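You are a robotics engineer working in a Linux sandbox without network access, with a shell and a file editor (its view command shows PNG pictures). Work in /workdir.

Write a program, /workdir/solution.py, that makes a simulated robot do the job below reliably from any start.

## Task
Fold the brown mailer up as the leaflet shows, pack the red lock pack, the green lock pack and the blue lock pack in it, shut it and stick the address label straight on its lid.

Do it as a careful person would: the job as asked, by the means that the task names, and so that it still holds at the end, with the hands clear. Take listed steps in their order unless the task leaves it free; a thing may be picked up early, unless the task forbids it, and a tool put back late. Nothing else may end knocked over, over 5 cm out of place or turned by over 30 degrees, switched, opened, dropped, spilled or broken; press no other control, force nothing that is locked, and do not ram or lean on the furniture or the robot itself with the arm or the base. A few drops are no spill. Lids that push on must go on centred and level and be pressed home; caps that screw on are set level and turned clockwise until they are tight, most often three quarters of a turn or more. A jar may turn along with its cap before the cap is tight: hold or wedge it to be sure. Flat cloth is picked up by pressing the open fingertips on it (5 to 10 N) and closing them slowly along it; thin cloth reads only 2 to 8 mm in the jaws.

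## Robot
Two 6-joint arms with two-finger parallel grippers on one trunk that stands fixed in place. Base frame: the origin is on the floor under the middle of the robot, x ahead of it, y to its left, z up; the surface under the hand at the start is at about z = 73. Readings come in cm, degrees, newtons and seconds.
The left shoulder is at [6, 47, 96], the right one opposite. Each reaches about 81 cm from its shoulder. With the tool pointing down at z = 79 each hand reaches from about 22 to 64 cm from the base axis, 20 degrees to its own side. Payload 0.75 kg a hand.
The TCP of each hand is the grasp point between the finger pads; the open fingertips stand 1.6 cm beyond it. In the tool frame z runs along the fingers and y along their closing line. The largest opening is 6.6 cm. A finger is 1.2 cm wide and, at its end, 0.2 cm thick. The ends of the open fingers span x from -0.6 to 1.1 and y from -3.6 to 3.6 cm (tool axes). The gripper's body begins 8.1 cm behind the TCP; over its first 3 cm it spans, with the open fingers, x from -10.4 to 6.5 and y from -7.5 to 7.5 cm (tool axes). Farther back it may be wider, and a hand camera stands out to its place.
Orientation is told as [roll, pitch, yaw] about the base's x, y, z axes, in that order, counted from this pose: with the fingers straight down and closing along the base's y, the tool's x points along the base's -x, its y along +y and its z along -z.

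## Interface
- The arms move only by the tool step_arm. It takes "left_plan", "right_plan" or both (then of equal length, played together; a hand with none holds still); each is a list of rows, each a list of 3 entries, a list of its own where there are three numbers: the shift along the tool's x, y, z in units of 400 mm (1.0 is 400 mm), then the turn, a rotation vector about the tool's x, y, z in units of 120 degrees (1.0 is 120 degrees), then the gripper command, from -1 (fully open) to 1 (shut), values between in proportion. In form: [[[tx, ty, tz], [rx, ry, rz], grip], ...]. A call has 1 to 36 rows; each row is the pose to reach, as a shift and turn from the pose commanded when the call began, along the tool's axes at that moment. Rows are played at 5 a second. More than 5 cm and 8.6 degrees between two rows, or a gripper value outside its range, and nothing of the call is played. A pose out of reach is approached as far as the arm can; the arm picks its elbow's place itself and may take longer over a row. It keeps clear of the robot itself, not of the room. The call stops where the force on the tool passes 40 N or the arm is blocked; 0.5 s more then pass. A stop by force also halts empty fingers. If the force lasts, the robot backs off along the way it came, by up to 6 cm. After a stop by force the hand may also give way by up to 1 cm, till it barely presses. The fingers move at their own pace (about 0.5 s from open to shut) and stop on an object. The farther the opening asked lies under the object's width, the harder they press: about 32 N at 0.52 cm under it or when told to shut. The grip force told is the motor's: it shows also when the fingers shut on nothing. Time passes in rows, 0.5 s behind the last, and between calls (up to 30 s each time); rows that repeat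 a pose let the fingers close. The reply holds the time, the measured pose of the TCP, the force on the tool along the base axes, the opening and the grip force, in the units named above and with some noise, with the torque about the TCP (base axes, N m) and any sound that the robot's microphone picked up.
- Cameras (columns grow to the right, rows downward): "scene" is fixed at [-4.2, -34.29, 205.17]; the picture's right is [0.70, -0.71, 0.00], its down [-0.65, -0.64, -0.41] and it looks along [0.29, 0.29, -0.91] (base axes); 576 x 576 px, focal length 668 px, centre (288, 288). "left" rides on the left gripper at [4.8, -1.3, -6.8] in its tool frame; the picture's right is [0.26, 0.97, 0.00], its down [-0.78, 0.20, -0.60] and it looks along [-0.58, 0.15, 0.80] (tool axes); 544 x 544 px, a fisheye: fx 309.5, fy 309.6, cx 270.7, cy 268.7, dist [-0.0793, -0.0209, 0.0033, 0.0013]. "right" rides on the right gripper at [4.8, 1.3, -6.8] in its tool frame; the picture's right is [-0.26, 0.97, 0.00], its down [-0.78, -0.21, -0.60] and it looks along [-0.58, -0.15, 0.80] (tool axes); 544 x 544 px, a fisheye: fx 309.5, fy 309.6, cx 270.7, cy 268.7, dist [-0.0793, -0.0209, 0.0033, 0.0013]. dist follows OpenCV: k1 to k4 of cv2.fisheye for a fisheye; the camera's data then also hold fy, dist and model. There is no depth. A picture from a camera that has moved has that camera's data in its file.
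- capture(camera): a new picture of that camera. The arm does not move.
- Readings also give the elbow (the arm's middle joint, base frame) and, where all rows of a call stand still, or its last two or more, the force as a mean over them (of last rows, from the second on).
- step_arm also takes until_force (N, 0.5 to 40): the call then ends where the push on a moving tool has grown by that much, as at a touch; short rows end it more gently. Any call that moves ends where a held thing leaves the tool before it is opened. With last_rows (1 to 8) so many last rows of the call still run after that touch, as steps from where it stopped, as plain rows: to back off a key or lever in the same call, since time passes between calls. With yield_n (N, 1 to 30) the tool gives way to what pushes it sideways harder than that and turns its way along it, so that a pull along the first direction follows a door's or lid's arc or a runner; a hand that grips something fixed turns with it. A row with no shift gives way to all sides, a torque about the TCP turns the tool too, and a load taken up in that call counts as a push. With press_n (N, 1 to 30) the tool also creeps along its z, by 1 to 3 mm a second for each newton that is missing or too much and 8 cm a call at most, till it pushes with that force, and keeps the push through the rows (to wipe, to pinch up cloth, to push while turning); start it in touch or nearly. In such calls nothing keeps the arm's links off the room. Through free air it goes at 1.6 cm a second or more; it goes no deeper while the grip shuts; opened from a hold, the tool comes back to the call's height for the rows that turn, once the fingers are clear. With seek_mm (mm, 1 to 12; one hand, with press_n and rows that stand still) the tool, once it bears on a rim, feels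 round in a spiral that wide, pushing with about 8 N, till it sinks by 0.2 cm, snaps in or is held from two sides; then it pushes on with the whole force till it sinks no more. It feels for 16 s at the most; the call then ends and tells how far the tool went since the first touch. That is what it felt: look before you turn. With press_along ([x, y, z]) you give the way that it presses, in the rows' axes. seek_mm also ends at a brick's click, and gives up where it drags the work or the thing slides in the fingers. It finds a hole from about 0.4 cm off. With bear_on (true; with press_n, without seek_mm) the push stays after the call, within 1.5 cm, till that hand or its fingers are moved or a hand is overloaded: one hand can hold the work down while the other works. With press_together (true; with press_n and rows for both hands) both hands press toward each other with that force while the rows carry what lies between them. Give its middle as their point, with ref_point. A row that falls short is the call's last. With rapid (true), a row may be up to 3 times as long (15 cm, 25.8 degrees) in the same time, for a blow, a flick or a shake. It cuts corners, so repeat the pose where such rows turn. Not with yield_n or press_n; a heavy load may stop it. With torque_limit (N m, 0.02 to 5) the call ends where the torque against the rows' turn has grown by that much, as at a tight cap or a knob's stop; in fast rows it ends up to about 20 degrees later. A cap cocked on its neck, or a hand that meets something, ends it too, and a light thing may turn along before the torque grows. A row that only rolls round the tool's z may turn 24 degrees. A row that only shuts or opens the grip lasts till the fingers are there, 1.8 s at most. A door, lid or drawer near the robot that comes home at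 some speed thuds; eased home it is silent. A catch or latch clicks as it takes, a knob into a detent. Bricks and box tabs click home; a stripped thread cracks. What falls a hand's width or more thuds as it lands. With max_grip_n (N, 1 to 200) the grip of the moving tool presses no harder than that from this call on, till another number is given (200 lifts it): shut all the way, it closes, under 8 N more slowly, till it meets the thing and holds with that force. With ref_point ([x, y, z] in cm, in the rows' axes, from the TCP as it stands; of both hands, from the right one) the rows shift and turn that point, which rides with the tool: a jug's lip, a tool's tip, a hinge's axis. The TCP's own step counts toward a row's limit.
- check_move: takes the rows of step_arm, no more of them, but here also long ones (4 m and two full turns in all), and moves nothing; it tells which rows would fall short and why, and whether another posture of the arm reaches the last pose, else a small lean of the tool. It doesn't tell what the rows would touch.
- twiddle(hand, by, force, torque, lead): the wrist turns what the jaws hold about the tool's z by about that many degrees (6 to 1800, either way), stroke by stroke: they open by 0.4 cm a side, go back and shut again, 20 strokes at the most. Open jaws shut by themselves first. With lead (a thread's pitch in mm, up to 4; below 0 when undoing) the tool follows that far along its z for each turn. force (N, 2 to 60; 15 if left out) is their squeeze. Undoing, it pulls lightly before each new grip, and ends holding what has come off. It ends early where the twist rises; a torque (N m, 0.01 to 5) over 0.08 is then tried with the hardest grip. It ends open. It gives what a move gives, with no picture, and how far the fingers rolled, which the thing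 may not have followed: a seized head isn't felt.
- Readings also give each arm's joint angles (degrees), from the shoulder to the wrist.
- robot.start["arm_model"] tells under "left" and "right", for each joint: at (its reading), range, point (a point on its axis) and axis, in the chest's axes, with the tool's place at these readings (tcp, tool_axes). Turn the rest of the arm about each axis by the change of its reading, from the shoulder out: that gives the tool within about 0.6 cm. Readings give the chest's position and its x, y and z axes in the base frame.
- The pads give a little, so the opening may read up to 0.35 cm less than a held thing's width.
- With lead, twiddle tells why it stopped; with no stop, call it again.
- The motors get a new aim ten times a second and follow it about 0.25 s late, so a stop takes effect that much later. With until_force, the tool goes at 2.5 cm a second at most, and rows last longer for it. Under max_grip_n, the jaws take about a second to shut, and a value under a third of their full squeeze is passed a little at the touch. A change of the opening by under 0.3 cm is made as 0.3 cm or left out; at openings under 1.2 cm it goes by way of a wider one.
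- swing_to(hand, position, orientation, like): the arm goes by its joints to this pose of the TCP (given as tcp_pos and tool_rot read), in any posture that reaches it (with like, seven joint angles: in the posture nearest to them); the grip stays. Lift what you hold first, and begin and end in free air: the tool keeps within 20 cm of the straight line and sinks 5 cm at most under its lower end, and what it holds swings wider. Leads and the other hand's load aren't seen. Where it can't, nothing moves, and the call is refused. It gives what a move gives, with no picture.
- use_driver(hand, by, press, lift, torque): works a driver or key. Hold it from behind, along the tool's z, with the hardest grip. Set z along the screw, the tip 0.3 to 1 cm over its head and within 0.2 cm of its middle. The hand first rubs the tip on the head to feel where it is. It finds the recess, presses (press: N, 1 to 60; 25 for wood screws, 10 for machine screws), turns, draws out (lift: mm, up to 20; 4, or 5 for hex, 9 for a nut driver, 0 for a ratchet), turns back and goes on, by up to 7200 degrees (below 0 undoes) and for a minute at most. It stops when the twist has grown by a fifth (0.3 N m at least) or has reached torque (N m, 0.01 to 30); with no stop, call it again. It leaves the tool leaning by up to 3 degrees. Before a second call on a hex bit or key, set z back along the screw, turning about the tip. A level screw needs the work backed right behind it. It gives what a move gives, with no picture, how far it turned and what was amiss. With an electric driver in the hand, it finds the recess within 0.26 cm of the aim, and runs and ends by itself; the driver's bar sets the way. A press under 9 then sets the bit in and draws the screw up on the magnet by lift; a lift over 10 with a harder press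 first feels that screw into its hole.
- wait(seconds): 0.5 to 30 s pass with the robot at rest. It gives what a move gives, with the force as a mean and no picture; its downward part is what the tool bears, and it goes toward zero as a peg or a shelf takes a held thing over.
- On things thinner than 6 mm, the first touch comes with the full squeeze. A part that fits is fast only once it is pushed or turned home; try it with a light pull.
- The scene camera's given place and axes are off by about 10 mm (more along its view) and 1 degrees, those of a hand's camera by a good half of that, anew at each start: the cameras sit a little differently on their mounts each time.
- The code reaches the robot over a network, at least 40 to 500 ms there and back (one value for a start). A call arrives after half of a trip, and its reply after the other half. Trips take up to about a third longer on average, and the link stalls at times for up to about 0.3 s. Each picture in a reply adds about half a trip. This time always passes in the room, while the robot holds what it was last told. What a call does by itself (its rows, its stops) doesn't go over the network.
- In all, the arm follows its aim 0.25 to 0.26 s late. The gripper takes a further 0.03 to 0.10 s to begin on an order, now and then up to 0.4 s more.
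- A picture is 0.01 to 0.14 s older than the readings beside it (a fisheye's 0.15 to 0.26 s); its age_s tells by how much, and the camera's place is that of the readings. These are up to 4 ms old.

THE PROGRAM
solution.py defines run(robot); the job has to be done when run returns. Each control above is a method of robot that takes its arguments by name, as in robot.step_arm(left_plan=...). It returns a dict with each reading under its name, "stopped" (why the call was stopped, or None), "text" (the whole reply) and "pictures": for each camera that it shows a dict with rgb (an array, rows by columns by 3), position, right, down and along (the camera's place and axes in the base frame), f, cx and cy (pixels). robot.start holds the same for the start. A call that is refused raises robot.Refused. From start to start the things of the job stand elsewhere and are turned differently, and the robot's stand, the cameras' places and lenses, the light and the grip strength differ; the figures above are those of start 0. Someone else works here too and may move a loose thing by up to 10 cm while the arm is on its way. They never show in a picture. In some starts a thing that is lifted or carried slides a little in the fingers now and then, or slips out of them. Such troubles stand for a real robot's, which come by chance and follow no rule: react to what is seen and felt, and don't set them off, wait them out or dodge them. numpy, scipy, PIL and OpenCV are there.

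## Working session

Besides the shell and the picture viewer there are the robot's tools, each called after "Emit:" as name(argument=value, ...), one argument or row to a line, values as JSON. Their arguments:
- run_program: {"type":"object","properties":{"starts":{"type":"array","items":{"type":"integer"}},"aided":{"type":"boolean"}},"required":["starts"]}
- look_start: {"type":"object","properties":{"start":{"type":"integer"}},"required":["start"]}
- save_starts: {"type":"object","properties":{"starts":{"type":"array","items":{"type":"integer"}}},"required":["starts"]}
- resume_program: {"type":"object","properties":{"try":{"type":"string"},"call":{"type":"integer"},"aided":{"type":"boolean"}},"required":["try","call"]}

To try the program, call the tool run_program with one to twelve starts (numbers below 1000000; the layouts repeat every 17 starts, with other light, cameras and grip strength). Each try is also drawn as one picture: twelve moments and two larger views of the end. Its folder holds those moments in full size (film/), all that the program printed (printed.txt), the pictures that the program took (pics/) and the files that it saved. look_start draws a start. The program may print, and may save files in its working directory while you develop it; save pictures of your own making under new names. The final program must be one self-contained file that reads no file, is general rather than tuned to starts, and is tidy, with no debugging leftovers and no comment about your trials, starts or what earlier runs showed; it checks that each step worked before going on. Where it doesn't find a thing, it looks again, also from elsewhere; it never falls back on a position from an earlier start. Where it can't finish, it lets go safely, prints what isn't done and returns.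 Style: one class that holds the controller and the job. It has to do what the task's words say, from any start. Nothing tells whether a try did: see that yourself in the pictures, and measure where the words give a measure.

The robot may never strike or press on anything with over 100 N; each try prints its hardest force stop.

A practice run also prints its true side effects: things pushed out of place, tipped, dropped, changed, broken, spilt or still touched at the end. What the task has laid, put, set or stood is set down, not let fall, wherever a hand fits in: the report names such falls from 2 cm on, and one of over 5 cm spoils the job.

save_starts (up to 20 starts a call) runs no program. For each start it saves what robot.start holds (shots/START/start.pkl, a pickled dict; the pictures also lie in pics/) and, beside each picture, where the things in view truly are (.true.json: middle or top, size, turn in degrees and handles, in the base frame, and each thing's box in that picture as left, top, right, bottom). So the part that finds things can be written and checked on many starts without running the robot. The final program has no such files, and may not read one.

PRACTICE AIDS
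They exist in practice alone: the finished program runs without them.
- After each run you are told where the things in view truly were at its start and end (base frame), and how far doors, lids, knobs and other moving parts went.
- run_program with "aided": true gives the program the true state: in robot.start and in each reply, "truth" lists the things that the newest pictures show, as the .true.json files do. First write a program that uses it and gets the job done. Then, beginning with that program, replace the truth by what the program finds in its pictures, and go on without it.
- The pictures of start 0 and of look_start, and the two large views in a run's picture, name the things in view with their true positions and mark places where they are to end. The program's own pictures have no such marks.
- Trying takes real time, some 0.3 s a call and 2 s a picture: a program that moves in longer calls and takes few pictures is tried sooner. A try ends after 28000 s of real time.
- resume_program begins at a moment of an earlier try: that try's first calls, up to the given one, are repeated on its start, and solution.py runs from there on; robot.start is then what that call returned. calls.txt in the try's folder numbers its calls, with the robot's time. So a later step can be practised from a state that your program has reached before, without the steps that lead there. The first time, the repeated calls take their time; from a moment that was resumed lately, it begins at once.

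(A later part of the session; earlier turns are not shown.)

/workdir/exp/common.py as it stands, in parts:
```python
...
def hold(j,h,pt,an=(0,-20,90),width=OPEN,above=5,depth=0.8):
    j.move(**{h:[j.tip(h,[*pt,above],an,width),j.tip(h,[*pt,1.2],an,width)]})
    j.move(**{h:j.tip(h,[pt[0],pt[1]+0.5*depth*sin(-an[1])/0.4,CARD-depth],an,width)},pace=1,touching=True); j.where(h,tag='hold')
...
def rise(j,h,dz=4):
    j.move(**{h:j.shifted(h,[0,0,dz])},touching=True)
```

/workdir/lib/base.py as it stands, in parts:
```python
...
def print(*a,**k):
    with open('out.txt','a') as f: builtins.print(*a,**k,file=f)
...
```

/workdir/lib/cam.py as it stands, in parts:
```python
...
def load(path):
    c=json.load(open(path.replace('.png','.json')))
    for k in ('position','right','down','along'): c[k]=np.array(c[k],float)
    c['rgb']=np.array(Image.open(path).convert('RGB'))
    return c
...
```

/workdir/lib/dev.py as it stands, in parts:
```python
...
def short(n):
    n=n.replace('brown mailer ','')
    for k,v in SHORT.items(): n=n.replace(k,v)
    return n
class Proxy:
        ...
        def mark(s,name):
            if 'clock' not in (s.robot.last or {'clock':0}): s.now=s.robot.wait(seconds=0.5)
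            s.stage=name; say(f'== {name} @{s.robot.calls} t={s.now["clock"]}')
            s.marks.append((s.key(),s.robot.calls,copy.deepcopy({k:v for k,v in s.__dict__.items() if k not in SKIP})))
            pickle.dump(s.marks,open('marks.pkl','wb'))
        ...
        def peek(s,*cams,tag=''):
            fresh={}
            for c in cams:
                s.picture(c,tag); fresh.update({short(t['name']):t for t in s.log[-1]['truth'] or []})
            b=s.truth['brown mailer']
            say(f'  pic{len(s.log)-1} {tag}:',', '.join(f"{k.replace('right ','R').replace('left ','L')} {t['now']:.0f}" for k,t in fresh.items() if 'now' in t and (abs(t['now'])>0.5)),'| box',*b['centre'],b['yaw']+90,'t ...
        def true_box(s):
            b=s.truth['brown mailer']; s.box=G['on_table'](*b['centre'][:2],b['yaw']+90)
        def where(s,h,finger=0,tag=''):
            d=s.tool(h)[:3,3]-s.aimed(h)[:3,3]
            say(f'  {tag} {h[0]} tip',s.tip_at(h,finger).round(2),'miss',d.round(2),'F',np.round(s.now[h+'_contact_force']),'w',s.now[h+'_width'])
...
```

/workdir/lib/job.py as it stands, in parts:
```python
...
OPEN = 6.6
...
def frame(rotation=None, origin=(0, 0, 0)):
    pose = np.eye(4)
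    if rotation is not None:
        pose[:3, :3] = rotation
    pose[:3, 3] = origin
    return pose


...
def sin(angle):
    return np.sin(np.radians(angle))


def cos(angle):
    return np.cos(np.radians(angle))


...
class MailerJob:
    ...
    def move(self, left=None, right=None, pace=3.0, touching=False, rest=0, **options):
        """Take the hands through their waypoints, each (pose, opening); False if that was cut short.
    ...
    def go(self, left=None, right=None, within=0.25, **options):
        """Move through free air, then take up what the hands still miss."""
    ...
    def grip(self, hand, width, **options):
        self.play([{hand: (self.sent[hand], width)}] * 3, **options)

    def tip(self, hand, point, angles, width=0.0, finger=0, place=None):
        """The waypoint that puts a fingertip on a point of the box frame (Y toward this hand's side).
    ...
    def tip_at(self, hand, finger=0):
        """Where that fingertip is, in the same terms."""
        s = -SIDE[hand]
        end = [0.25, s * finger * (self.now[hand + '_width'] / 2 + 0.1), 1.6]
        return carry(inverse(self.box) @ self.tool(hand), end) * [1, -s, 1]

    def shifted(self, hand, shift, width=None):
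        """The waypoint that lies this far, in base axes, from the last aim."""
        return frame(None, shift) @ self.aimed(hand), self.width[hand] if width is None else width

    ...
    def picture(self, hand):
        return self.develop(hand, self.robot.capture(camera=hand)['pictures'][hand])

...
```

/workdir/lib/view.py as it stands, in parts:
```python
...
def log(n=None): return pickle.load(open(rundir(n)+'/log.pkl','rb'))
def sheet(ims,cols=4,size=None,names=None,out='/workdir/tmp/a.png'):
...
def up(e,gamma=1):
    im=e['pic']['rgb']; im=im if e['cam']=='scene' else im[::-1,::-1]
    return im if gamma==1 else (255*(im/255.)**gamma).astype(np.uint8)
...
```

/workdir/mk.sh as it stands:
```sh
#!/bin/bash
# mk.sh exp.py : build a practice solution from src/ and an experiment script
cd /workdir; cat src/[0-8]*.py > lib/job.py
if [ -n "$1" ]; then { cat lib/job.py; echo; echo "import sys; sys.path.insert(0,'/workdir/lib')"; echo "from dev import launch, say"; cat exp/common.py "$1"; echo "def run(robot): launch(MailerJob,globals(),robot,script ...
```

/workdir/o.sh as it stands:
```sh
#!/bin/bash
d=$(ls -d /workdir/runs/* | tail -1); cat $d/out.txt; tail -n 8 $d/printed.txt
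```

View /workdir/start0/pics/000_scene.png

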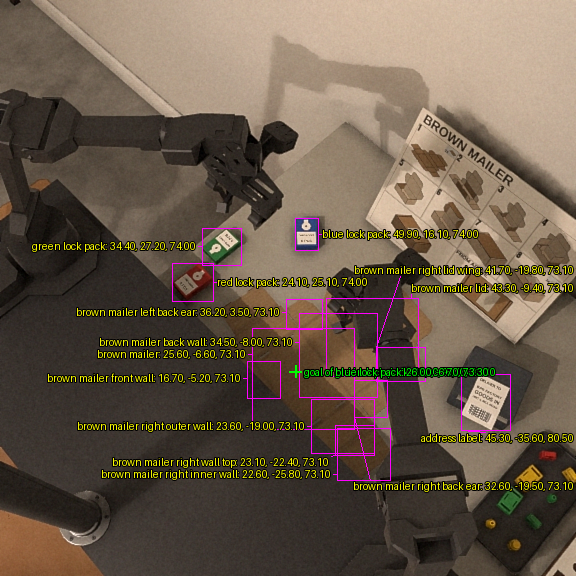

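```bash
cd /workdir && python3 - <<'E'
import json,glob
for s in range(17):
    d={}
    for f in glob.glob(f'shots/{s}/pics/*.true.json'):
        t=json.load(open(f)); t=t if isinstance(t,list) else t.get('things',t)
        for x in t: d[x['name']]=x
    g=lambda n:(d[n].get('centre') or d[n].get('top'))[:2]+[round(d[n]['yaw'])] if n in d else None
    print(s,'box',g('brown mailer'),'lab',g('address label'),'packs',*[g(c+' lock pack') for c in('red','green','blue')])
E
cat > exp/e5.py <<'E'
def script(j):
    h='right'
    for roll in (15,):
        def P(a,r,dz=0,w=OPEN,ro=roll): return j.tip(h,[0,16.3+r*cos(a),r*sin(a)+dz],[ro,0,0],w,-1)
        j.go(right=[P(0,7.2,dz=6),P(0,7.2,dz=1.2)]); j.where(h,-1,'above')
        j.move(right=[P(0,7.2,dz=-0.35),P(0,4.2,dz=-0.35)],pace=0.7,touching=True); j.where(h,-1,'pushed')
        j.move(right=P(0,4.2,dz=0.3),pace=0.15,touching=True); j.where(h,-1,'eased'); j.peek('right',tag='eased')
        for a in (20,40,60,80):
            j.move(right=[P(a-10,4.5,0.2),P(a,4.7,0.2)],pace=0.5,touching=True); j.where(h,-1,a); j.peek('right',tag=a)
        j.move(right=P(75,9),pace=1,touching=True); j.peek('right',tag='off'); j.mark('lifted')
E
./mk.sh exp/e5.py
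```

```text
0 box [25.6, -6.6, -99] lab [45.3, -35.6, -74] packs [24.1, 25.1, -94] [34.4, 27.2, 88] [49.9, 16.1, -44]
1 box [25.8, 3.1, -69] lab [26.6, -35.8, -93] packs [43.1, 15.8, -174] [31.3, 27.7, -151] [52.3, 27.6, 166]
2 box [23.6, -4.7, -92] lab [46.4, -33.5, -112] packs [39.2, 19.4, 15] [52.0, 22.0, -85] [35.9, 28.6, 105]
3 box [27.2, -11.1, -68] lab [27.4, -43.7, -74] packs [32.1, 10.9, -111] [29.3, 20.9, -160] [56.6, 13.8, 39]
4 box [28.7, -3.6, -103] lab [49.5, -35.0, -111] packs [26.3, 26.7, -96] [37.5, 25.1, 89] [45.9, 14.7, -88]
5 box [25.8, 4.2, -72] lab [33.9, -33.8, -81] packs [28.0, 29.5, -87] [39.0, 31.0, 113] [47.7, 21.5, 121]
6 box [27.4, -3.2, -96] lab [33.4, -31.8, -90] packs [33.2, 27.2, -103] [59.7, 28.5, 35] [52.0, 14.5, 54]
7 box [30.5, -5.2, -53] lab [43.7, -37.4, -71] packs [28.2, 18.0, -102] [46.4, 23.3, -79] [50.7, 10.7, -58]
8 box [29.6, -7.0, -91] lab [43.5, -35.4, -68] packs [31.5, 23.4, -171] [64.4, 24.0, 76] [48.1, 14.5, -61]
9 box [30.3, 0.9, -68] lab [33.4, -36.6, -97] packs [32.4, 25.9, 6] [50.2, 15.8, -3] [57.0, 16.5, 172]
10 box [30.3, -12.0, -80] lab [40.3, -37.2, -121] packs [28.2, 17.7, -17] [41.7, 15.7, 69] [63.7, 17.7, 58]
11 box [26.7, 9.0, -104] lab [35.4, -33.2, -85] packs [53.2, 19.1, 119] [26.2, 32.0, 172] [58.5, 31.7, -86]
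12 box [31.1, -2.3, -107] lab [33.6, -37.1, -91] packs [29.9, 26.5, 97] [40.9, 25.3, 15] [52.4, 18.4, 173]
13 box [23.9, -6.0, -82] lab [49.8, -33.9, -124] packs [21.3, 22.8, 13] [31.2, 22.1, -74] [40.6, 22.2, -93]
14 box [25.6, -6.1, -99] lab [30.1, -41.3, -86] packs [46.1, 10.2, -59] [41.0, 20.6, 20] [57.6, 19.9, 50]
15 box [31.3, -6.9, -68] lab [40.1, -35.3, -99] packs [26.6, 17.4, 4] [45.6, 18.6, 179] [56.3, 17.9, 160]
16 box [30.2, -8.4, -96] lab [44.9, -34.2, -113] packs [26.3, 25.1, 130] [51.6, 20.4, 109] [37.6, 21.4, 167]
```

Emit:
resume_program(
  try="015_start4",
  call=27,
  aided=true,
)

```text
start 4: the program ran to its end; ended at 61 s after 15 calls; force stops 2, the hardest at 46 N; side effects: order box is still touched; picture: runs/018_start4/film.png
truly, at the start (base frame, cm): brown mailer middle [28.7, -3.6, 73.1], turned -103.0 degrees; red lock pack middle [26.3, 26.7, 74.0], turned -96.0 degrees; brown mailer inside top [29.1, -3.6, 73.3], turned -103.0 degrees; green lock pack middle [37.5, 25.1, 74.0], turned 89.0 degrees; blue lock pack middle [45.9, 14.7, 74.0], turned -88.0 degrees; address label middle [49.5, -35.0, 80.5], turned -111.0 degrees; brown mailer left inner wall middle [33.1, 15.4, 73.1], turned to 0.0 degrees (shut 90.0, open 0.0); brown mailer left wall top middle [32.3, 12.0, 73.1], turned to 0.0 degrees (shut 90.0, open 0.0); brown mailer left back ear middle [40.0, 5.7, 73.1], turned to 0.0 degrees (shut 90.0, open 0.0); brown mailer left outer wall middle [31.5, 8.6, 73.1], turned to -0.0 degrees (shut 90.0, open 0.0); brown mailer right back ear middle [34.7, -16.9, 73.1], turned to 0.0 degrees (shut 90.0, open 0.0); brown mailer left lid wing middle [48.6, 2.6, 73.1], turned to 0.0 degrees (shut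 90.0, open 0.0); brown mailer right outer wall middle [25.8, -15.7, 73.1], turned to -0.0 degrees (shut 90.0, open 0.0); brown mailer right wall top middle [25.0, -19.1, 73.1], turned to 0.0 degrees (shut 90.0, open 0.0); brown mailer back wall middle [37.5, -5.6, 73.1], turned to -0.0 degrees (shut 90.0, open 0.0); brown mailer right inner wall middle [24.3, -22.5, 73.1], turned to 0.0 degrees (shut 90.0, open 0.0)
truly, at the end (base frame, cm): brown mailer middle [29.4, -2.2, 73.1], turned -92.0 degrees; red lock pack middle [26.3, 26.7, 74.0], turned -96.0 degrees; brown mailer inside top [29.8, -2.2, 73.3], turned -92.0 degrees; green lock pack middle [37.5, 25.1, 74.0], turned 89.0 degrees; blue lock pack middle [45.9, 14.7, 74.0], turned -88.0 degrees; address label middle [49.5, -35.0, 80.5], turned -111.0 degrees; brown mailer left outer wall middle [29.8, 10.3, 73.2], turned to 0.0 degrees (shut 90.0, open 0.0); brown mailer front wall middle [20.4, -1.9, 73.2], turned to 0.1 degrees (shut 90.0, open 0.0); brown mailer back wall middle [38.5, -2.5, 73.1], turned to -0.0 degrees (shut 90.0, open 0.0); brown mailer right wall top middle [28.9, -18.2, 73.2], turned to -0.0 degrees (shut 90.0, open 0.0); brown mailer right outer wall middle [29.0, -14.7, 73.2], turned to 0.0 degrees (shut 90.0, open 0.0); brown mailer right inner wall middle [28.8, -21.6, 73.2], turned to -0.0 degrees (shut 90.0, open 0.0); brown mailer left front ear middle [20.9, 9.7, 73.2], turned to 0.0 degrees (shut 90.0, open 0.0); brown mailer left wall top middle [29.9, 13.8, 73.2], turned to 0.0 degrees (shut 90.0, open 0.0); brown mailer left back ear middle [38.7, 9.1, 73.2], turned to 0.0 degrees (shut 90.0, open 0.0); brown mailer right front ear middle [20.1, -13.5, 73.2], turned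 to 0.0 degrees (shut 90.0, open 0.0)
truly, parts that move: brown mailer left inner wall turns from 90 (shut) to 0 (open) degrees: 0 at the start, 0 to 0 on the way, 0 at the end; brown mailer left wall top turns from 90 (shut) to 0 (open) degrees: 0 at the start, 0 to 0 on the way, 0 at the end; brown mailer left back ear turns from 90 (shut) to 0 (open) degrees: 0 at the start, 0 to 0 on the way, 0 at the end; brown mailer left outer wall turns from 90 (shut) to 0 (open) degrees: -0 at the start, -0 to -0 on the way, 0 at the end; brown mailer right back ear turns from 90 (shut) to 0 (open) degrees: 0 at the start, 0 to 0 on the way, 0 at the end; brown mailer left lid wing turns from 90 (shut) to 0 (open) degrees: 0 at the start, 0 to 0 on the way, 0 at the end; brown mailer right outer wall turns from 90 (shut) to 0 (open) degrees: -0 at the start, -0 to -0 on the way, 0 at the end; brown mailer right wall top turns from 90 (shut) to 0 (open) degrees: 0 at the start, 0 to 0 on the way, -0 at the end
```

```bash
cd /workdir && ./o.sh; python3 lib/view.py - "range(len(L))" 3 400
```

```text
resumed 0.03 015_start4 held
  above r tip [ 0.1  23.53  1.18] miss [ 0.1  -0.04 -0.02] F [1. 1. 4.] w 6.6
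   !29 [43.6] stopped in row 6 (right hand): the force on the tool passed its limit at 46 N (the readings are from after the stop); the commanded pose is now the measured one
  pushed r tip [-0.05 23.65 -0.06] miss [0. 0. 0.] F [ 0. -1.  9.] w 6.6
   !30 [47.6] stopped in row 16 (right hand): the force on the tool passed its limit at 40 N (the readings are from after the stop); the commanded pose is now the measured one
  eased r tip [-0.08 23.62 -0.03] miss [0. 0. 0.] F [ 0. -0.  3.] w 6.56
  pic0 eased:  | box 29.4 -2.2 73.1 -2.0 tilt 0
  20 r tip [ 0.09 20.61  1.76] miss [ 0.07  0.1  -0.05] F [-0. -1. -7.] w 6.6
  pic1 20:  | box 29.4 -2.2 73.1 -2.0 tilt 0
  40 r tip [-0.03 19.95  3.28] miss [-0.04 -0.05  0.07] F [-1. -2. -7.] w 6.6
  pic2 40:  | box 29.4 -2.2 73.1 -2.0 tilt 0
  60 r tip [-0.09 18.74  4.19] miss [-0.1  -0.09 -0.07] F [ 0. -0. -6.] w 6.6
  pic3 60:  | box 29.4 -2.2 73.1 -2.0 tilt 0
  80 r tip [ 0.02 17.29  4.57] miss [-0.01 -0.17 -0.27] F [-6. -7.  2.] w 6.6
  pic4 80:  | box 29.4 -2.2 73.1 -2.0 tilt 0
  pic5 off:  | box 29.4 -2.2 73.1 -2.0 tilt 0
== lifted @42 t=60.7
end @42 t=60.7
```

```bash
cd /workdir && cat > exp/e5.py <<'E'
def script(j):
    h='right'; o='left'
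    for roll in (12,):
        def P(a,r,dz=0,w=OPEN,ro=roll): return j.tip(h,[0,16.3+r*cos(a),r*sin(a)+dz],[ro,0,0],w,-1)
        j.go(right=[P(0,7.0,dz=6),P(0,7.0,dz=1.2)]); j.where(h,-1,'above')
        j.move(right=P(0,7.0,dz=-0.25),pace=0.7,touching=True); j.where(h,-1,'planted'); j.where(o)
        j.move(left=j.shifted(o,j.box[:3,:3]@[0,-1.5,0]),pace=0.5,touching=True); j.where(h,-1,'butted'); j.where(o);  j.peek('right',tag='butted')
        y=j.tip_at(h,-1)[1]
        j.box=j.box@frame(None,[0,-(y-22.6),0])
        j.move(right=P(0,5.3,dz=0.2),pace=0.3,touching=True); j.where(h,-1,'eased'); j.peek('right',tag='eased')
        for a in (20,40,60,80):
            j.move(right=[P(a-10,5.2,0.2),P(a,5.2,0.2)],pace=0.5,touching=True); j.where(h,-1,a); j.peek('right',tag=a)
        j.move(right=P(75,9),pace=1,touching=True); j.peek('right',tag='off'); j.mark('lifted')
E
./mk.sh exp/e5.py
```

```text
(no output)
```

Emit:
resume_program(
  try="015_start4",
  call=27,
  aided=true,
)

```text
start 4: the program ran to its end; ended at 58 s after 17 calls; force stops 0; side effects: order box is still touched; picture: runs/019_start4/film.png
truly, at the start (base frame, cm): brown mailer middle [28.7, -3.6, 73.1], turned -103.0 degrees; red lock pack middle [26.3, 26.7, 74.0], turned -96.0 degrees; brown mailer inside top [29.1, -3.6, 73.3], turned -103.0 degrees; green lock pack middle [37.5, 25.1, 74.0], turned 89.0 degrees; blue lock pack middle [45.9, 14.7, 74.0], turned -88.0 degrees; address label middle [49.5, -35.0, 80.5], turned -111.0 degrees; brown mailer left inner wall middle [33.1, 15.4, 73.1], turned to 0.0 degrees (shut 90.0, open 0.0); brown mailer left wall top middle [32.3, 12.0, 73.1], turned to 0.0 degrees (shut 90.0, open 0.0); brown mailer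 left back ear middle [40.0, 5.7, 73.1], turned to 0.0 degrees (shut 90.0, open 0.0); brown mailer left outer wall middle [31.5, 8.6, 73.1], turned to -0.0 degrees (shut 90.0, open 0.0); brown mailer right back ear middle [34.7, -16.9, 73.1], turned to 0.0 degrees (shut 90.0, open 0.0); brown mailer left lid wing middle [48.6, 2.6, 73.1], turned to 0.0 degrees (shut 90.0, open 0.0); brown mailer right outer wall middle [25.8, -15.7, 73.1], turned to -0.0 degrees (shut 90.0, open 0.0); brown mailer right wall top middle [25.0, -19.1, 73.1], turned to 0.0 degrees (shut 90.0, open 0.0); brown mailer back wall middle [37.5, -5.6, 73.1], turned to -0.0 degrees (shut 90.0, open 0.0); brown mailer right inner wall middle [24.3, -22.5, 73.1], turned to 0.0 degrees (shut 90.0, open 0.0)
truly, at the end (base frame, cm): brown mailer middle [29.9, -3.1, 73.1], turned -91.0 degrees; red lock pack middle [26.3, 26.7, 74.0], turned -96.0 degrees; brown mailer inside top [30.3, -3.1, 73.3], turned -91.0 degrees; green lock pack middle [37.5, 25.1, 74.0], turned 89.0 degrees; blue lock pack middle [45.9, 14.7, 74.0], turned -88.0 degrees; address label middle [49.5, -35.0, 80.5], turned -111.0 degrees; brown mailer left outer wall middle [30.0, 9.4, 73.2], turned to 0.0 degrees (shut 90.0, open 0.0); brown mailer right inner wall middle [29.6, -21.7, 75.3], turned to 42.5 degrees (shut 90.0, open 0.0); brown mailer front wall middle [20.8, -3.0, 73.2], turned to 0.1 degrees (shut 90.0, open 0.0); brown mailer back wall middle [38.9, -3.3, 73.2], turned to -0.0 degrees (shut 90.0, open 0.0); brown mailer right wall top middle [29.6, -19.1, 73.2], turned to 0.6 degrees (shut 90.0, open 0.0); brown mailer right outer wall middle [29.7, -15.6, 73.2], turned to 0.2 degrees (shut 90.0, open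 0.0); brown mailer left front ear middle [21.1, 8.6, 73.2], turned to 0.0 degrees (shut 90.0, open 0.0); brown mailer left back ear middle [38.9, 8.4, 73.2], turned to 0.0 degrees (shut 90.0, open 0.0); brown mailer left wall top middle [30.1, 12.9, 73.2], turned to 0.0 degrees (shut 90.0, open 0.0); brown mailer right front ear middle [20.8, -14.6, 73.2], turned to 0.0 degrees (shut 90.0, open 0.0)
truly, parts that move: brown mailer left inner wall turns from 90 (shut) to 0 (open) degrees: 0 at the start, 0 to 0 on the way, 0 at the end; brown mailer left wall top turns from 90 (shut) to 0 (open) degrees: 0 at the start, 0 to 0 on the way, 0 at the end; brown mailer left back ear turns from 90 (shut) to 0 (open) degrees: 0 at the start, 0 to 0 on the way, 0 at the end; brown mailer left outer wall turns from 90 (shut) to 0 (open) degrees: -0 at the start, -0 to -0 on the way, 0 at the end; brown mailer right back ear turns from 90 (shut) to 0 (open) degrees: 0 at the start, 0 to 0.2 on the way, 0.1 at the end; brown mailer left lid wing turns from 90 (shut) to 0 (open) degrees: 0 at the start, 0 to 0 on the way, 0 at the end; brown mailer right outer wall turns from 90 (shut) to 0 (open) degrees: -0 at the start, -0.1 to 1 on the way, 0.2 at the end; brown mailer right wall top turns from 90 (shut) to 0 (open) degrees: 0 at the start, 0 to 14.5 on the way, 0.6 at the end
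```

```bash
cd /workdir && ./o.sh; python3 lib/view.py - "range(len(L))" 4 360
```

```text
resumed 0.03 015_start4 held
  above r tip [-0.01 23.26  1.18] miss [-0.01  0.04 -0.01] F [2. 1. 3.] w 6.6
  planted r tip [-0.17 23.47 -0.05] miss [-0.13 -0.17  0.2 ] F [-4. -8. 21.] w 6.6
   l tip [0.25 4.13 0.18] miss [ 0.33 -0.29  0.68] F [-1.  2. 14.] w 6.6
  butted r tip [-0.17 23.48 -0.06] miss [-0.12 -0.18  0.19] F [-5. -8. 22.] w 6.6
   l tip [0.62 3.13 0.15] miss [0.73 0.19 0.65] F [-6. 14. 12.] w 6.6
  pic0 butted:  | box 29.7 -3.0 73.1 -2.0 tilt 0
  eased r tip [ 0.31 22.49  0.17] miss [ 0.32 -0.88 -0.07] F [ -5. -14.  -3.] w 6.6
  pic1 eased: Router 1 | box 29.8 -3.0 73.1 -1.0 tilt 0
  20 r tip [ 0.39 22.22  1.96] miss [ 0.4  -1.02 -0.07] F [-1. -9. -7.] w 6.6
  pic2 20: Rinner 10, Rtop 9 | box 29.9 -2.9 73.1 -1.0 tilt 0
  40 r tip [ 0.38 21.51  3.45] miss [ 0.4  -1.22 -0.14] F [ -2. -13.  -3.] w 6.6
  pic3 40: Rinner 19, Rtop 14 | box 29.9 -2.9 73.1 -1.0 tilt 0
  60 r tip [ 0.43 19.79  5.05] miss [ 0.47 -0.91  0.33] F [ -5. -14.   8.] w 6.6
  pic4 60: Rinner 54, Rtop 4 | box 29.9 -2.9 73.1 0.0 tilt 0
  80 r tip [ 0.35 16.89  6.03] miss [0.38 0.24 0.75] F [-7. -7. 16.] w 6.56
  pic5 80: Rinner 86 | box 29.9 -2.9 73.1 0.0 tilt 0
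  pic6 off: Rinner 42, Rtop 1 | box 29.8 -3.1 73.1 -1.0 tilt 0
== lifted @44 t=58.1
end @44 t=58.1
```

View /workdir/tmp/a.png

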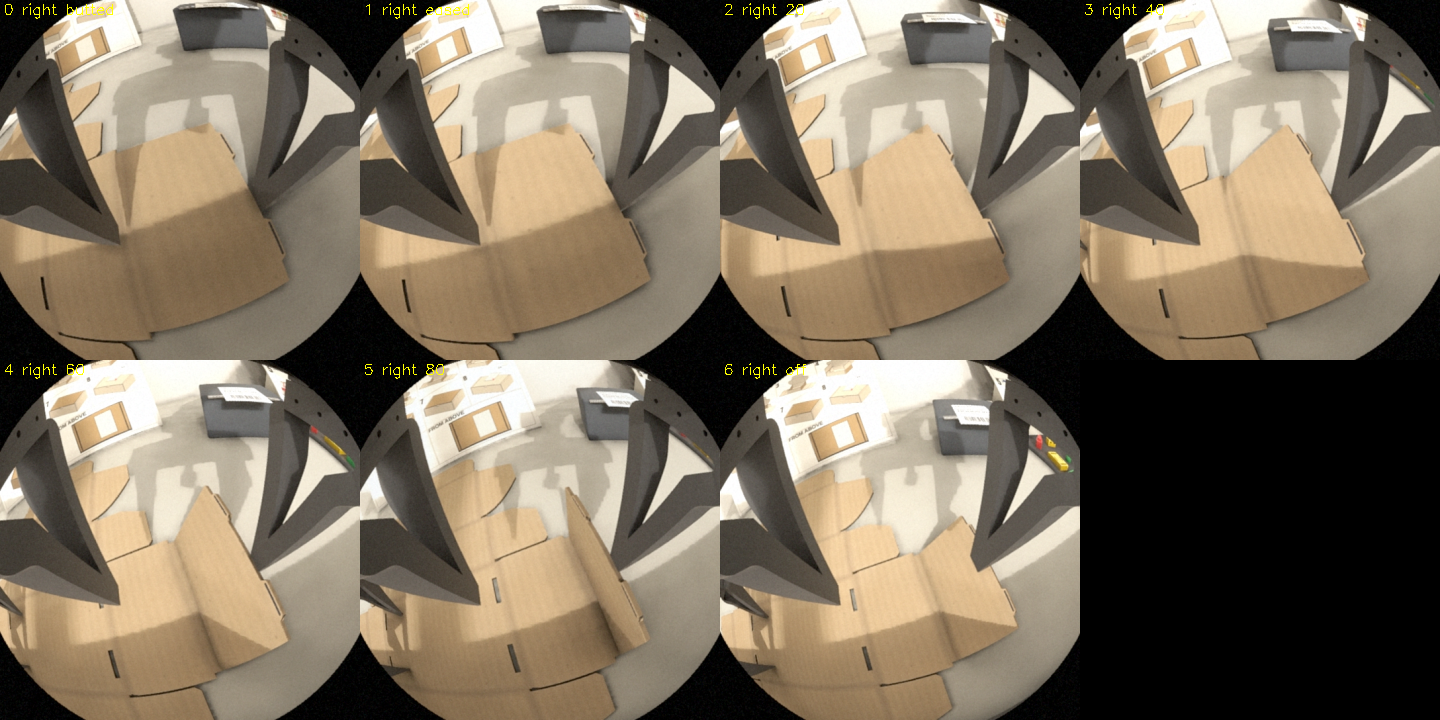

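```bash
cd /workdir && cat > exp/e6.py <<'E'
def script(j):
    h='right'; o='left'; j.true_box()
    rise(j,o,2); hold(j,o,(0,5.5),depth=0.6)
    def B(Y,z,ro,w): return j.tip(h,[0,Y,z],[ro,0,0],w,1)
    j.move(right=[B(21,9,30,0),B(23.5,4,40,0),B(22,1.5,45,0),B(20,1.5,45,0)],pace=2); j.where(h,1,'under'); j.peek('right',tag='under')
    for k,a in enumerate([(17.5,4.5,45,0),(13.7,7.4,45,3),(8.6,7.55,40,4.5),(5.8,5.4,25,4.4),(6.9,3.3,10,2.8),(7.8,2.3,3,1.8),(8.4,2.3,0,1.0)]):
        j.move(right=B(*a),pace=1,touching=True); j.where(h,1,a); j.peek('right',tag=k)
    j.grip(h,0.3); j.peek('right',tag='shut'); j.mark('pinched')
    j.grip(h,5); j.peek('right',tag='open'); rise(j,h,8); j.peek('right','left',tag='off'); j.mark('rolled')
E
./mk.sh exp/e6.py
```

```text
(no output)
```

Emit:
resume_program(
  try="019_start4",
  call=44,
  aided=true,
)

```text
start 4: the program ran to its end; ended at 88 s after 28 calls; force stops 0; side effects: order box is still touched; order box front is still touched; order box right roll is still touched; order box right inner is still touched; picture: runs/020_start4/film.png
truly, at the start (base frame, cm): brown mailer middle [28.7, -3.6, 73.1], turned -103.0 degrees; red lock pack middle [26.3, 26.7, 74.0], turned -96.0 degrees; brown mailer inside top [29.1, -3.6, 73.3], turned -103.0 degrees; green lock pack middle [37.5, 25.1, 74.0], turned 89.0 degrees; blue lock pack middle [45.9, 14.7, 74.0], turned -88.0 degrees; address label middle [49.5, -35.0, 80.5], turned -111.0 degrees; brown mailer left inner wall middle [33.1, 15.4, 73.1], turned to 0.0 degrees (shut 90.0, open 0.0); brown mailer left wall top middle [32.3, 12.0, 73.1], turned to 0.0 degrees (shut 90.0, open 0.0); brown mailer left back ear middle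 [40.0, 5.7, 73.1], turned to 0.0 degrees (shut 90.0, open 0.0); brown mailer left outer wall middle [31.5, 8.6, 73.1], turned to -0.0 degrees (shut 90.0, open 0.0); brown mailer right back ear middle [34.7, -16.9, 73.1], turned to 0.0 degrees (shut 90.0, open 0.0); brown mailer left lid wing middle [48.6, 2.6, 73.1], turned to 0.0 degrees (shut 90.0, open 0.0); brown mailer right outer wall middle [25.8, -15.7, 73.1], turned to -0.0 degrees (shut 90.0, open 0.0); brown mailer right wall top middle [25.0, -19.1, 73.1], turned to 0.0 degrees (shut 90.0, open 0.0); brown mailer back wall middle [37.5, -5.6, 73.1], turned to -0.0 degrees (shut 90.0, open 0.0); brown mailer right inner wall middle [24.3, -22.5, 73.1], turned to 0.0 degrees (shut 90.0, open 0.0)
truly, at the end (base frame, cm): brown mailer middle [29.9, -3.8, 76.8], turned -93.0 degrees; red lock pack middle [26.3, 26.7, 74.0], turned -96.0 degrees; brown mailer inside top [30.3, -3.8, 77.0], turned -93.0 degrees; green lock pack middle [37.5, 25.1, 74.0], turned 89.0 degrees; blue lock pack middle [45.9, 14.7, 74.0], turned -88.0 degrees; address label middle [49.5, -35.0, 80.5], turned -111.0 degrees; brown mailer right inner wall middle [29.5, -12.5, 85.3], turned to 128.6 degrees (shut 90.0, open 0.0); brown mailer right outer wall middle [29.4, -13.8, 83.3], turned to 42.9 degrees (shut 90.0, open 0.0); brown mailer right wall top middle [29.3, -15.1, 86.4], turned to 13.5 degrees (shut 90.0, open 0.0); brown mailer left outer wall middle [30.4, 7.9, 73.3], turned to 22.6 degrees (shut 90.0, open 0.0); brown mailer right back ear middle [38.4, -14.8, 81.6], turned to 0.1 degrees (shut 90.0, open 0.0); brown mailer right front ear middle [20.5, -14.2, 81.1], turned to 0.0 degrees (shut 90.0, open 0.0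); brown mailer left wall top middle [30.5, 11.4, 73.3], turned to -0.0 degrees (shut 90.0, open 0.0); brown mailer front wall middle [20.9, -3.5, 76.7], turned to 0.8 degrees (shut 90.0, open 0.0); brown mailer left front ear middle [21.5, 7.4, 73.2], turned to 21.5 degrees (shut 90.0, open 0.0); brown mailer back wall middle [39.0, -4.1, 77.2], turned to 3.6 degrees (shut 90.0, open 0.0)
truly, parts that move: brown mailer left inner wall turns from 90 (shut) to 0 (open) degrees: 0 at the start, 0 to 0 on the way, -0 at the end; brown mailer left wall top turns from 90 (shut) to 0 (open) degrees: 0 at the start, 0 to 0 on the way, -0 at the end; brown mailer left back ear turns from 90 (shut) to 0 (open) degrees: 0 at the start, 0 to 18.4 on the way, 18.4 at the end; brown mailer left outer wall turns from 90 (shut) to 0 (open) degrees: -0 at the start, -0 to 22.6 on the way, 22.6 at the end; brown mailer right back ear turns from 90 (shut) to 0 (open) degrees: 0 at the start, 0 to 0.2 on the way, 0.1 at the end; brown mailer left lid wing turns from 90 (shut) to 0 (open) degrees: 0 at the start, 0 to 0 on the way, 0 at the end; brown mailer right outer wall turns from 90 (shut) to 0 (open) degrees: -0 at the start, -0.1 to 90.9 on the way, 42.9 at the end; brown mailer right wall top turns from 90 (shut) to 0 (open) degrees: 0 at the start, 0 to 25.9 on the way, 13.5 at the end
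```

```bash
cd /workdir && ./o.sh; python3 lib/view.py - "range(len(L))" 4 340
```

```text
resumed 0.03 019_start4 lifted
  hold l tip [0.37 5.58 0.19] miss [ 0.36 -0.17  0.49] F [-1.  2. 12.] w 6.6
  under r tip [ 0.08 19.54  1.49] miss [ 0.09  0.45 -0.02] F [-5. -3.  6.] w 0.0
  pic0 under: Rinner 43, Rtop 1 | box 29.9 -3.3 73.1 -1.0 tilt 0
  (17.5, 4.5, 45, 0) r tip [ 0.08 17.41  4.4 ] miss [ 0.08  0.08 -0.1 ] F [-1. -2. -7.] w 0.0
  pic1 0: Rinner 58, Rtop 4, Router 9 | box 29.9 -3.3 73.1 -1.0 tilt 0
  (13.7, 7.4, 45, 3) r tip [ 0.08 13.68  7.31] miss [ 0.08  0.01 -0.1 ] F [-1. -3. -7.] w 3.03
  pic2 1: Rinner 74, Rtop 8, Router 33 | box 29.9 -3.3 73.1 -1.0 tilt 0
  (8.6, 7.55, 40, 4.5) r tip [0.06 8.72 7.72] miss [ 0.04 -0.13  0.16] F [-7. -5.  6.] w 4.52
  pic3 2: Rtop 11, Rinner 88, Router 63 | box 29.9 -3.3 73.1 -1.0 tilt 0
  (5.8, 5.4, 25, 4.4) r tip [0.03 5.55 5.7 ] miss [0.02 0.17 0.25] F [-6. -6.  4.] w 4.56
  pic4 3: Rtop 10, Rinner 104, Router 85 | box 29.9 -3.3 73.1 -1.0 tilt 0
  (6.9, 3.3, 10, 2.8) r tip [0.2  6.84 3.53] miss [0.19 0.09 0.22] F [-6. -8.  5.] w 2.72
  pic5 4: Rinner 139, Router 87, Rtop 9 | box 29.9 -3.3 73.1 -1.0 tilt 0
  (7.8, 2.3, 3, 1.8) r tip [0.29 7.83 2.56] miss [0.28 0.04 0.26] F [-6. -8.  5.] w 1.63
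  pic6 5: Rinner 155, Router 88, Rtop 10 | box 29.9 -3.3 73.1 -1.0 tilt 0
  (8.4, 2.3, 0, 1.0) r tip [0.27 8.52 2.41] miss [ 0.26 -0.09  0.11] F [-6. -9.  3.] w 0.92
  pic7 6: Rinner 154, Router 89, Rtop 20 | box 29.9 -3.3 73.1 -1.0 tilt 0
  pic8 shut: Rinner 154, Router 91, Rtop 26 | box 29.9 -3.3 73.1 -1.0 tilt 0
== pinched @66 t=82.2
  pic9 open: Rinner 131, Router 67, Rtop 14 | box 29.9 -3.3 73.1 -1.0 tilt 0
  pic11 off: Rinner 129, Router 43, Rtop 14, Louter 22, front 1, Lfront ear 21, back 4, Lback ear 18 | box 29.9 -3.8 76.8 -3.0 tilt 22
== rolled @72 t=88.2
end @72 t=88.2
```

View /workdir/tmp/a.png

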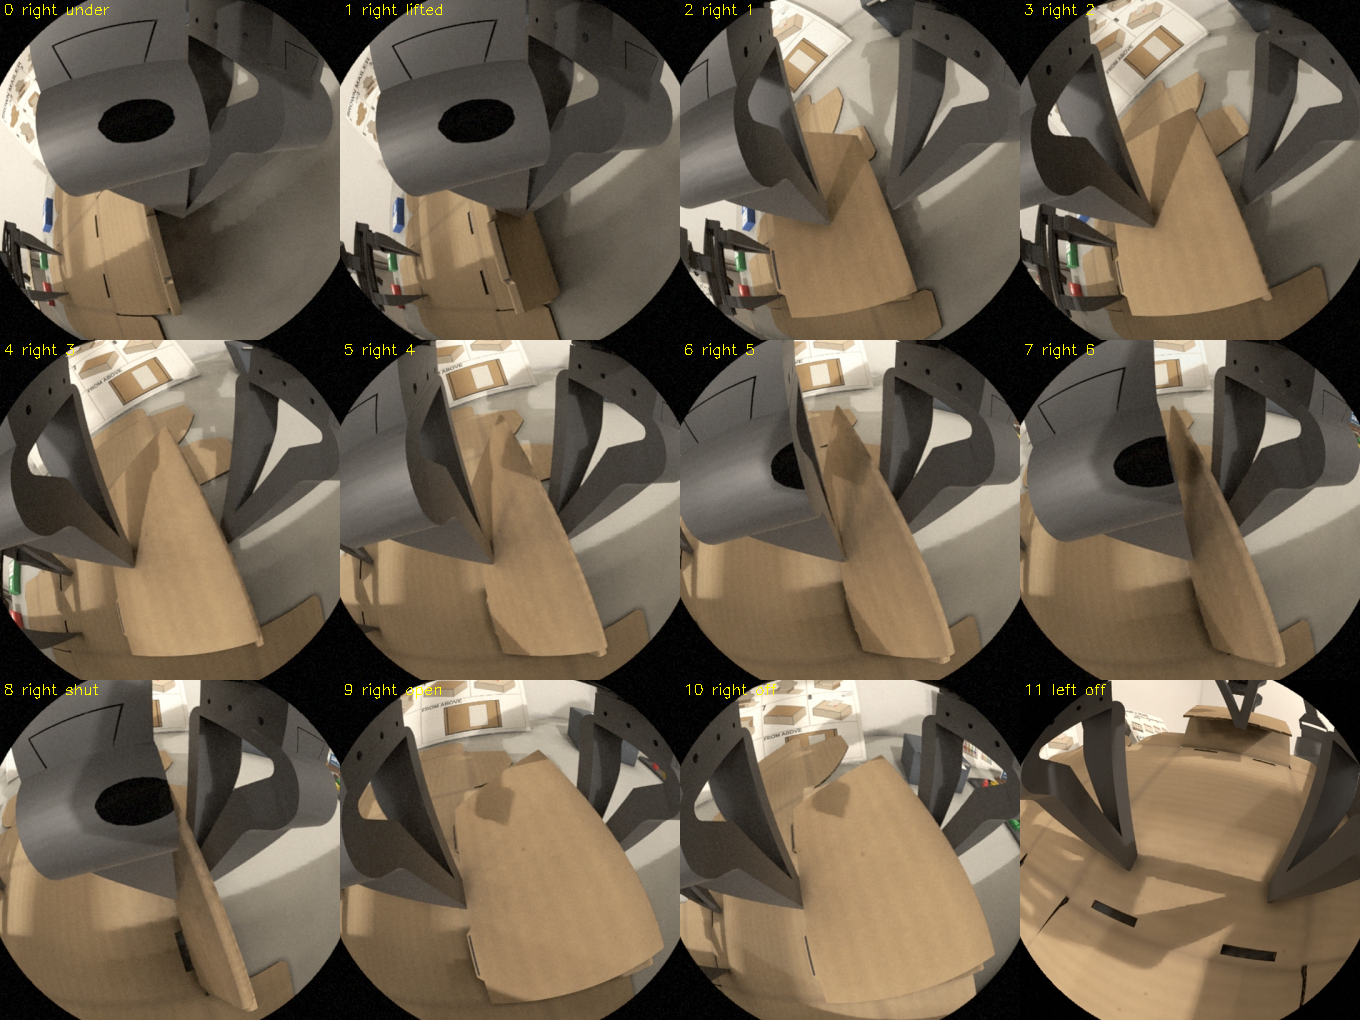

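```bash
cd /workdir && cat > exp/e7.py <<'E'
def script(j):
    h='right'; o='left'; j.true_box()
    def B(a,r,ro=0,off=0.3): return j.tip(h,[0,16.3+r*cos(a)+off*sin(a),0.15+r*sin(a)-off*cos(a)],[ro,0,0],0,0)
    def see(tag):
        j.picture('left',tag); t={short(x['name']):x.get('now') for x in j.log[-1]['truth']}
        if 'right inner' not in t:
            j.picture('right',tag); t={short(x['name']):x.get('now') for x in j.log[-1]['truth']}
        say(tag,t.get('right inner'),t.get('right top'),j.now['clock'])
    j.move(right=B(70,9),pace=2); see('start')
    j.move(right=[B(60,5,off=-0.3),B(40,5,off=-0.3),B(20,5,off=-0.3)],pace=2); see('down20')
    j.move(right=B(60,6,off=-0.3),pace=2); see('rest')
    j.move(right=[B(40,5,off=-0.3),B(20,5,off=-0.3),B(3,5,off=-0.3)],pace=2); see('down0')
    j.now=j.robot.wait(seconds=3)
    j.move(right=B(60,6,off=-0.3),pace=2); see('rest')
    j.now=j.robot.wait(seconds=5); see('rest+5')
    j.move(right=[B(50,9,30),B(10,8,35),B(12,5.5,35),B(45,5,30),B(70,5,25),B(95,5,20),B(120,5,20)],pace=2); see('up120')
    j.move(right=[B(90,5,20),B(40,6,30)],pace=2); see('rest')
    for t in (3,10):
        j.move(right=[B(70,5,25),B(95,5,20),B(120,5,20)],pace=2); see('up120'); j.now=j.robot.wait(seconds=t)
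        j.move(right=[B(90,5,20),B(40,6,30)],pace=2); see(f'rest after {t}')
    j.now=j.robot.wait(seconds=20); see('rest+20')
E
sed -i 's/^from dev import launch, say/from dev import launch, say, short/; s/"from dev import launch, say"/"from dev import launch, say, short"/' mk.sh; ./mk.sh exp/e7.py
```

```text
(no output)
```

Emit:
resume_program(
  try="019_start4",
  call=44,
  aided=true,
)

```text
start 4: the program ran to its end; ended at 130 s after 29 calls; force stops 0; side effects: order box is still touched; picture: runs/021_start4/film.png
truly, at the start (base frame, cm): brown mailer middle [28.7, -3.6, 73.1], turned -103.0 degrees; red lock pack middle [26.3, 26.7, 74.0], turned -96.0 degrees; brown mailer inside top [29.1, -3.6, 73.3], turned -103.0 degrees; green lock pack middle [37.5, 25.1, 74.0], turned 89.0 degrees; blue lock pack middle [45.9, 14.7, 74.0], turned -88.0 degrees; address label middle [49.5, -35.0, 80.5], turned -111.0 degrees; brown mailer left inner wall middle [33.1, 15.4, 73.1], turned to 0.0 degrees (shut 90.0, open 0.0); brown mailer left wall top middle [32.3, 12.0, 73.1], turned to 0.0 degrees (shut 90.0, open 0.0); brown mailer left back ear middle [40.0, 5.7, 73.1], turned to 0.0 degrees (shut 90.0, open 0.0); brown mailer left outer wall middle [31.5, 8.6, 73.1], turned to -0.0 degrees (shut 90.0, open 0.0); brown mailer right back ear middle [34.7, -16.9, 73.1], turned to 0.0 degrees (shut 90.0, open 0.0); brown mailer left lid wing middle [48.6, 2.6, 73.1], turned to 0.0 degrees (shut 90.0, open 0.0); brown mailer right outer wall middle [25.8, -15.7, 73.1], turned to -0.0 degrees (shut 90.0, open 0.0); brown mailer right wall top middle [25.0, -19.1, 73.1], turned to 0.0 degrees (shut 90.0, open 0.0); brown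 mailer back wall middle [37.5, -5.6, 73.1], turned to -0.0 degrees (shut 90.0, open 0.0); brown mailer right inner wall middle [24.3, -22.5, 73.1], turned to 0.0 degrees (shut 90.0, open 0.0)
truly, at the end (base frame, cm): brown mailer middle [29.9, -3.3, 73.1], turned -90.0 degrees; red lock pack middle [26.3, 26.7, 74.0], turned -96.0 degrees; brown mailer inside top [30.3, -3.3, 73.3], turned -90.0 degrees; green lock pack middle [37.5, 25.1, 74.0], turned 89.0 degrees; blue lock pack middle [45.9, 14.7, 74.0], turned -88.0 degrees; address label middle [49.5, -35.0, 80.5], turned -111.0 degrees; brown mailer right inner wall middle [29.9, -20.8, 76.1], turned to 65.2 degrees (shut 90.0, open 0.0); brown mailer right wall top middle [29.9, -19.3, 73.3], turned to 1.3 degrees (shut 90.0, open 0.0); brown mailer left outer wall middle [30.0, 9.2, 73.2], turned to 0.0 degrees (shut 90.0, open 0.0); brown mailer front wall middle [20.9, -3.3, 73.2], turned to 0.1 degrees (shut 90.0, open 0.0); brown mailer back wall middle [39.0, -3.4, 73.2], turned to -0.0 degrees (shut 90.0, open 0.0); brown mailer right outer wall middle [29.9, -15.8, 73.2], turned to 0.9 degrees (shut 90.0, open 0.0); brown mailer left front ear middle [21.0, 8.3, 73.2], turned to 0.0 degrees (shut 90.0, open 0.0); brown mailer left back ear middle [38.9, 8.3, 73.2], turned to 0.0 degrees (shut 90.0, open 0.0); brown mailer left wall top middle [30.0, 12.7, 73.2], turned to -0.0 degrees (shut 90.0, open 0.0); brown mailer right front ear middle [21.0, -14.9, 73.2], turned to 0.0 degrees (shut 90.0, open 0.0)
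truly, parts that move: brown mailer left inner wall turns from 90 (shut) to 0 (open) degrees: 0 at the start, 0 to 0 on the way, -0 at the end; brown mailer left wall top turns from 90 (shut) to 0 (open) degrees: 0 at the start, 0 to 0 on the way, -0 at the end; brown mailer left back ear turns from 90 (shut) to 0 (open) degrees: 0 at the start, 0 to 0 on the way, 0 at the end; brown mailer left outer wall turns from 90 (shut) to 0 (open) degrees: -0 at the start, -0 to -0 on the way, 0 at the end; brown mailer right back ear turns from 90 (shut) to 0 (open) degrees: 0 at the start, 0 to 0.1 on the way, 0.1 at the end; brown mailer left lid wing turns from 90 (shut) to 0 (open) degrees: 0 at the start, 0 to 0 on the way, 0 at the end; brown mailer right outer wall turns from 90 (shut) to 0 (open) degrees: -0 at the start, -0 to 4.5 on the way, 0.9 at the end; brown mailer right wall top turns from 90 (shut) to 0 (open) degrees: 0 at the start, -4.1 to 10.5 on the way, 1.3 at the end
```

```bash
cd /workdir && ./o.sh
```

```text
resumed 0.03 019_start4 lifted
start 42.5 0.6 59.5
down20 27.4 -1.5 61.6
rest 32.1 -1.6 63.3
down0 10.2 -4.1 65.3
rest 23.6 -1.5 70.9
rest+5 23.6 -1.5 77.1
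up120 103.7 10.5 82.0
rest 52.2 1.3 84.2
up120 104.6 8.7 86.7
rest after 3 59.9 1.3 92.6
up120 109.7 8.1 95.0
rest after 10 65.2 1.4 108.2
rest+20 65.2 1.3 129.3
end @73 t=129.3
```

```bash
cd /workdir
python3 - <<'E'
import sys; sys.path.insert(0,'lib')
import view,pickle,numpy as np
L=view.log(14)
view.sheet([view.up(L[i],0.8) for i in (0,2,4,6,8,1)],3,520)
E
```

```text
(no output)
```

View /workdir/tmp/a.png

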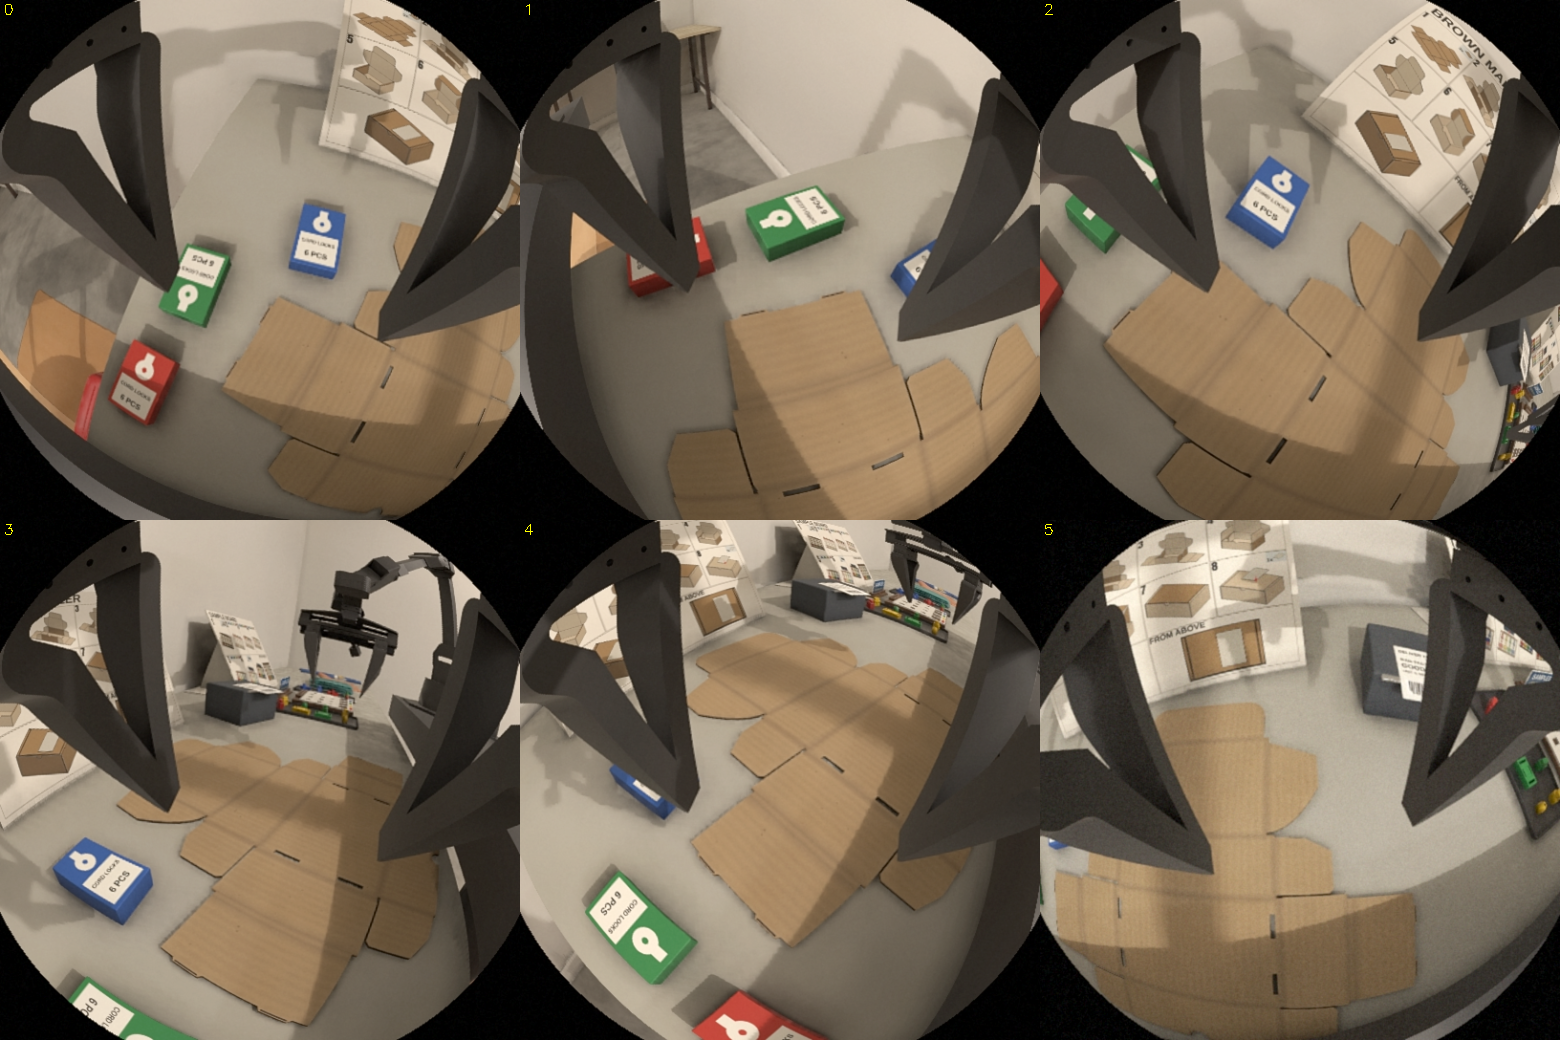

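```bash
cd /workdir && cat > tmp/top.py <<'E'
import sys; sys.path.insert(0,'lib')
import view,pickle,numpy as np,cv2
ims=[]
for s in range(17):
    p=pickle.load(open(f'shots/{s}/start.pkl','rb'))['pictures']['scene']
    xs=np.arange(76,12,-0.25); ys=np.arange(46,-50,-0.25)
    P=np.stack([*np.meshgrid(xs,ys,indexing='ij'),np.full((len(xs),len(ys)),73.)],-1)-p['position']
    d=P@p['along']; u=p['cx']+p['f']*(P@p['right'])/d; v=p['cy']+p['f']*(P@p['down'])/d
    im=cv2.remap(p['rgb'],u.astype('f4'),v.astype('f4'),1); im=(255*(im/np.percentile(im,98)).clip(0,1)**0.8).astype('u1')
    for y in (30,-26): im[::4,int((46-y)*4)]=(255,0,255)
    im[int((76-60)*4),::4]=(255,0,255)
    ims.append(im)
view.sheet(ims,4,384)
E
python3 tmp/top.py
```

```text
(no output)
```

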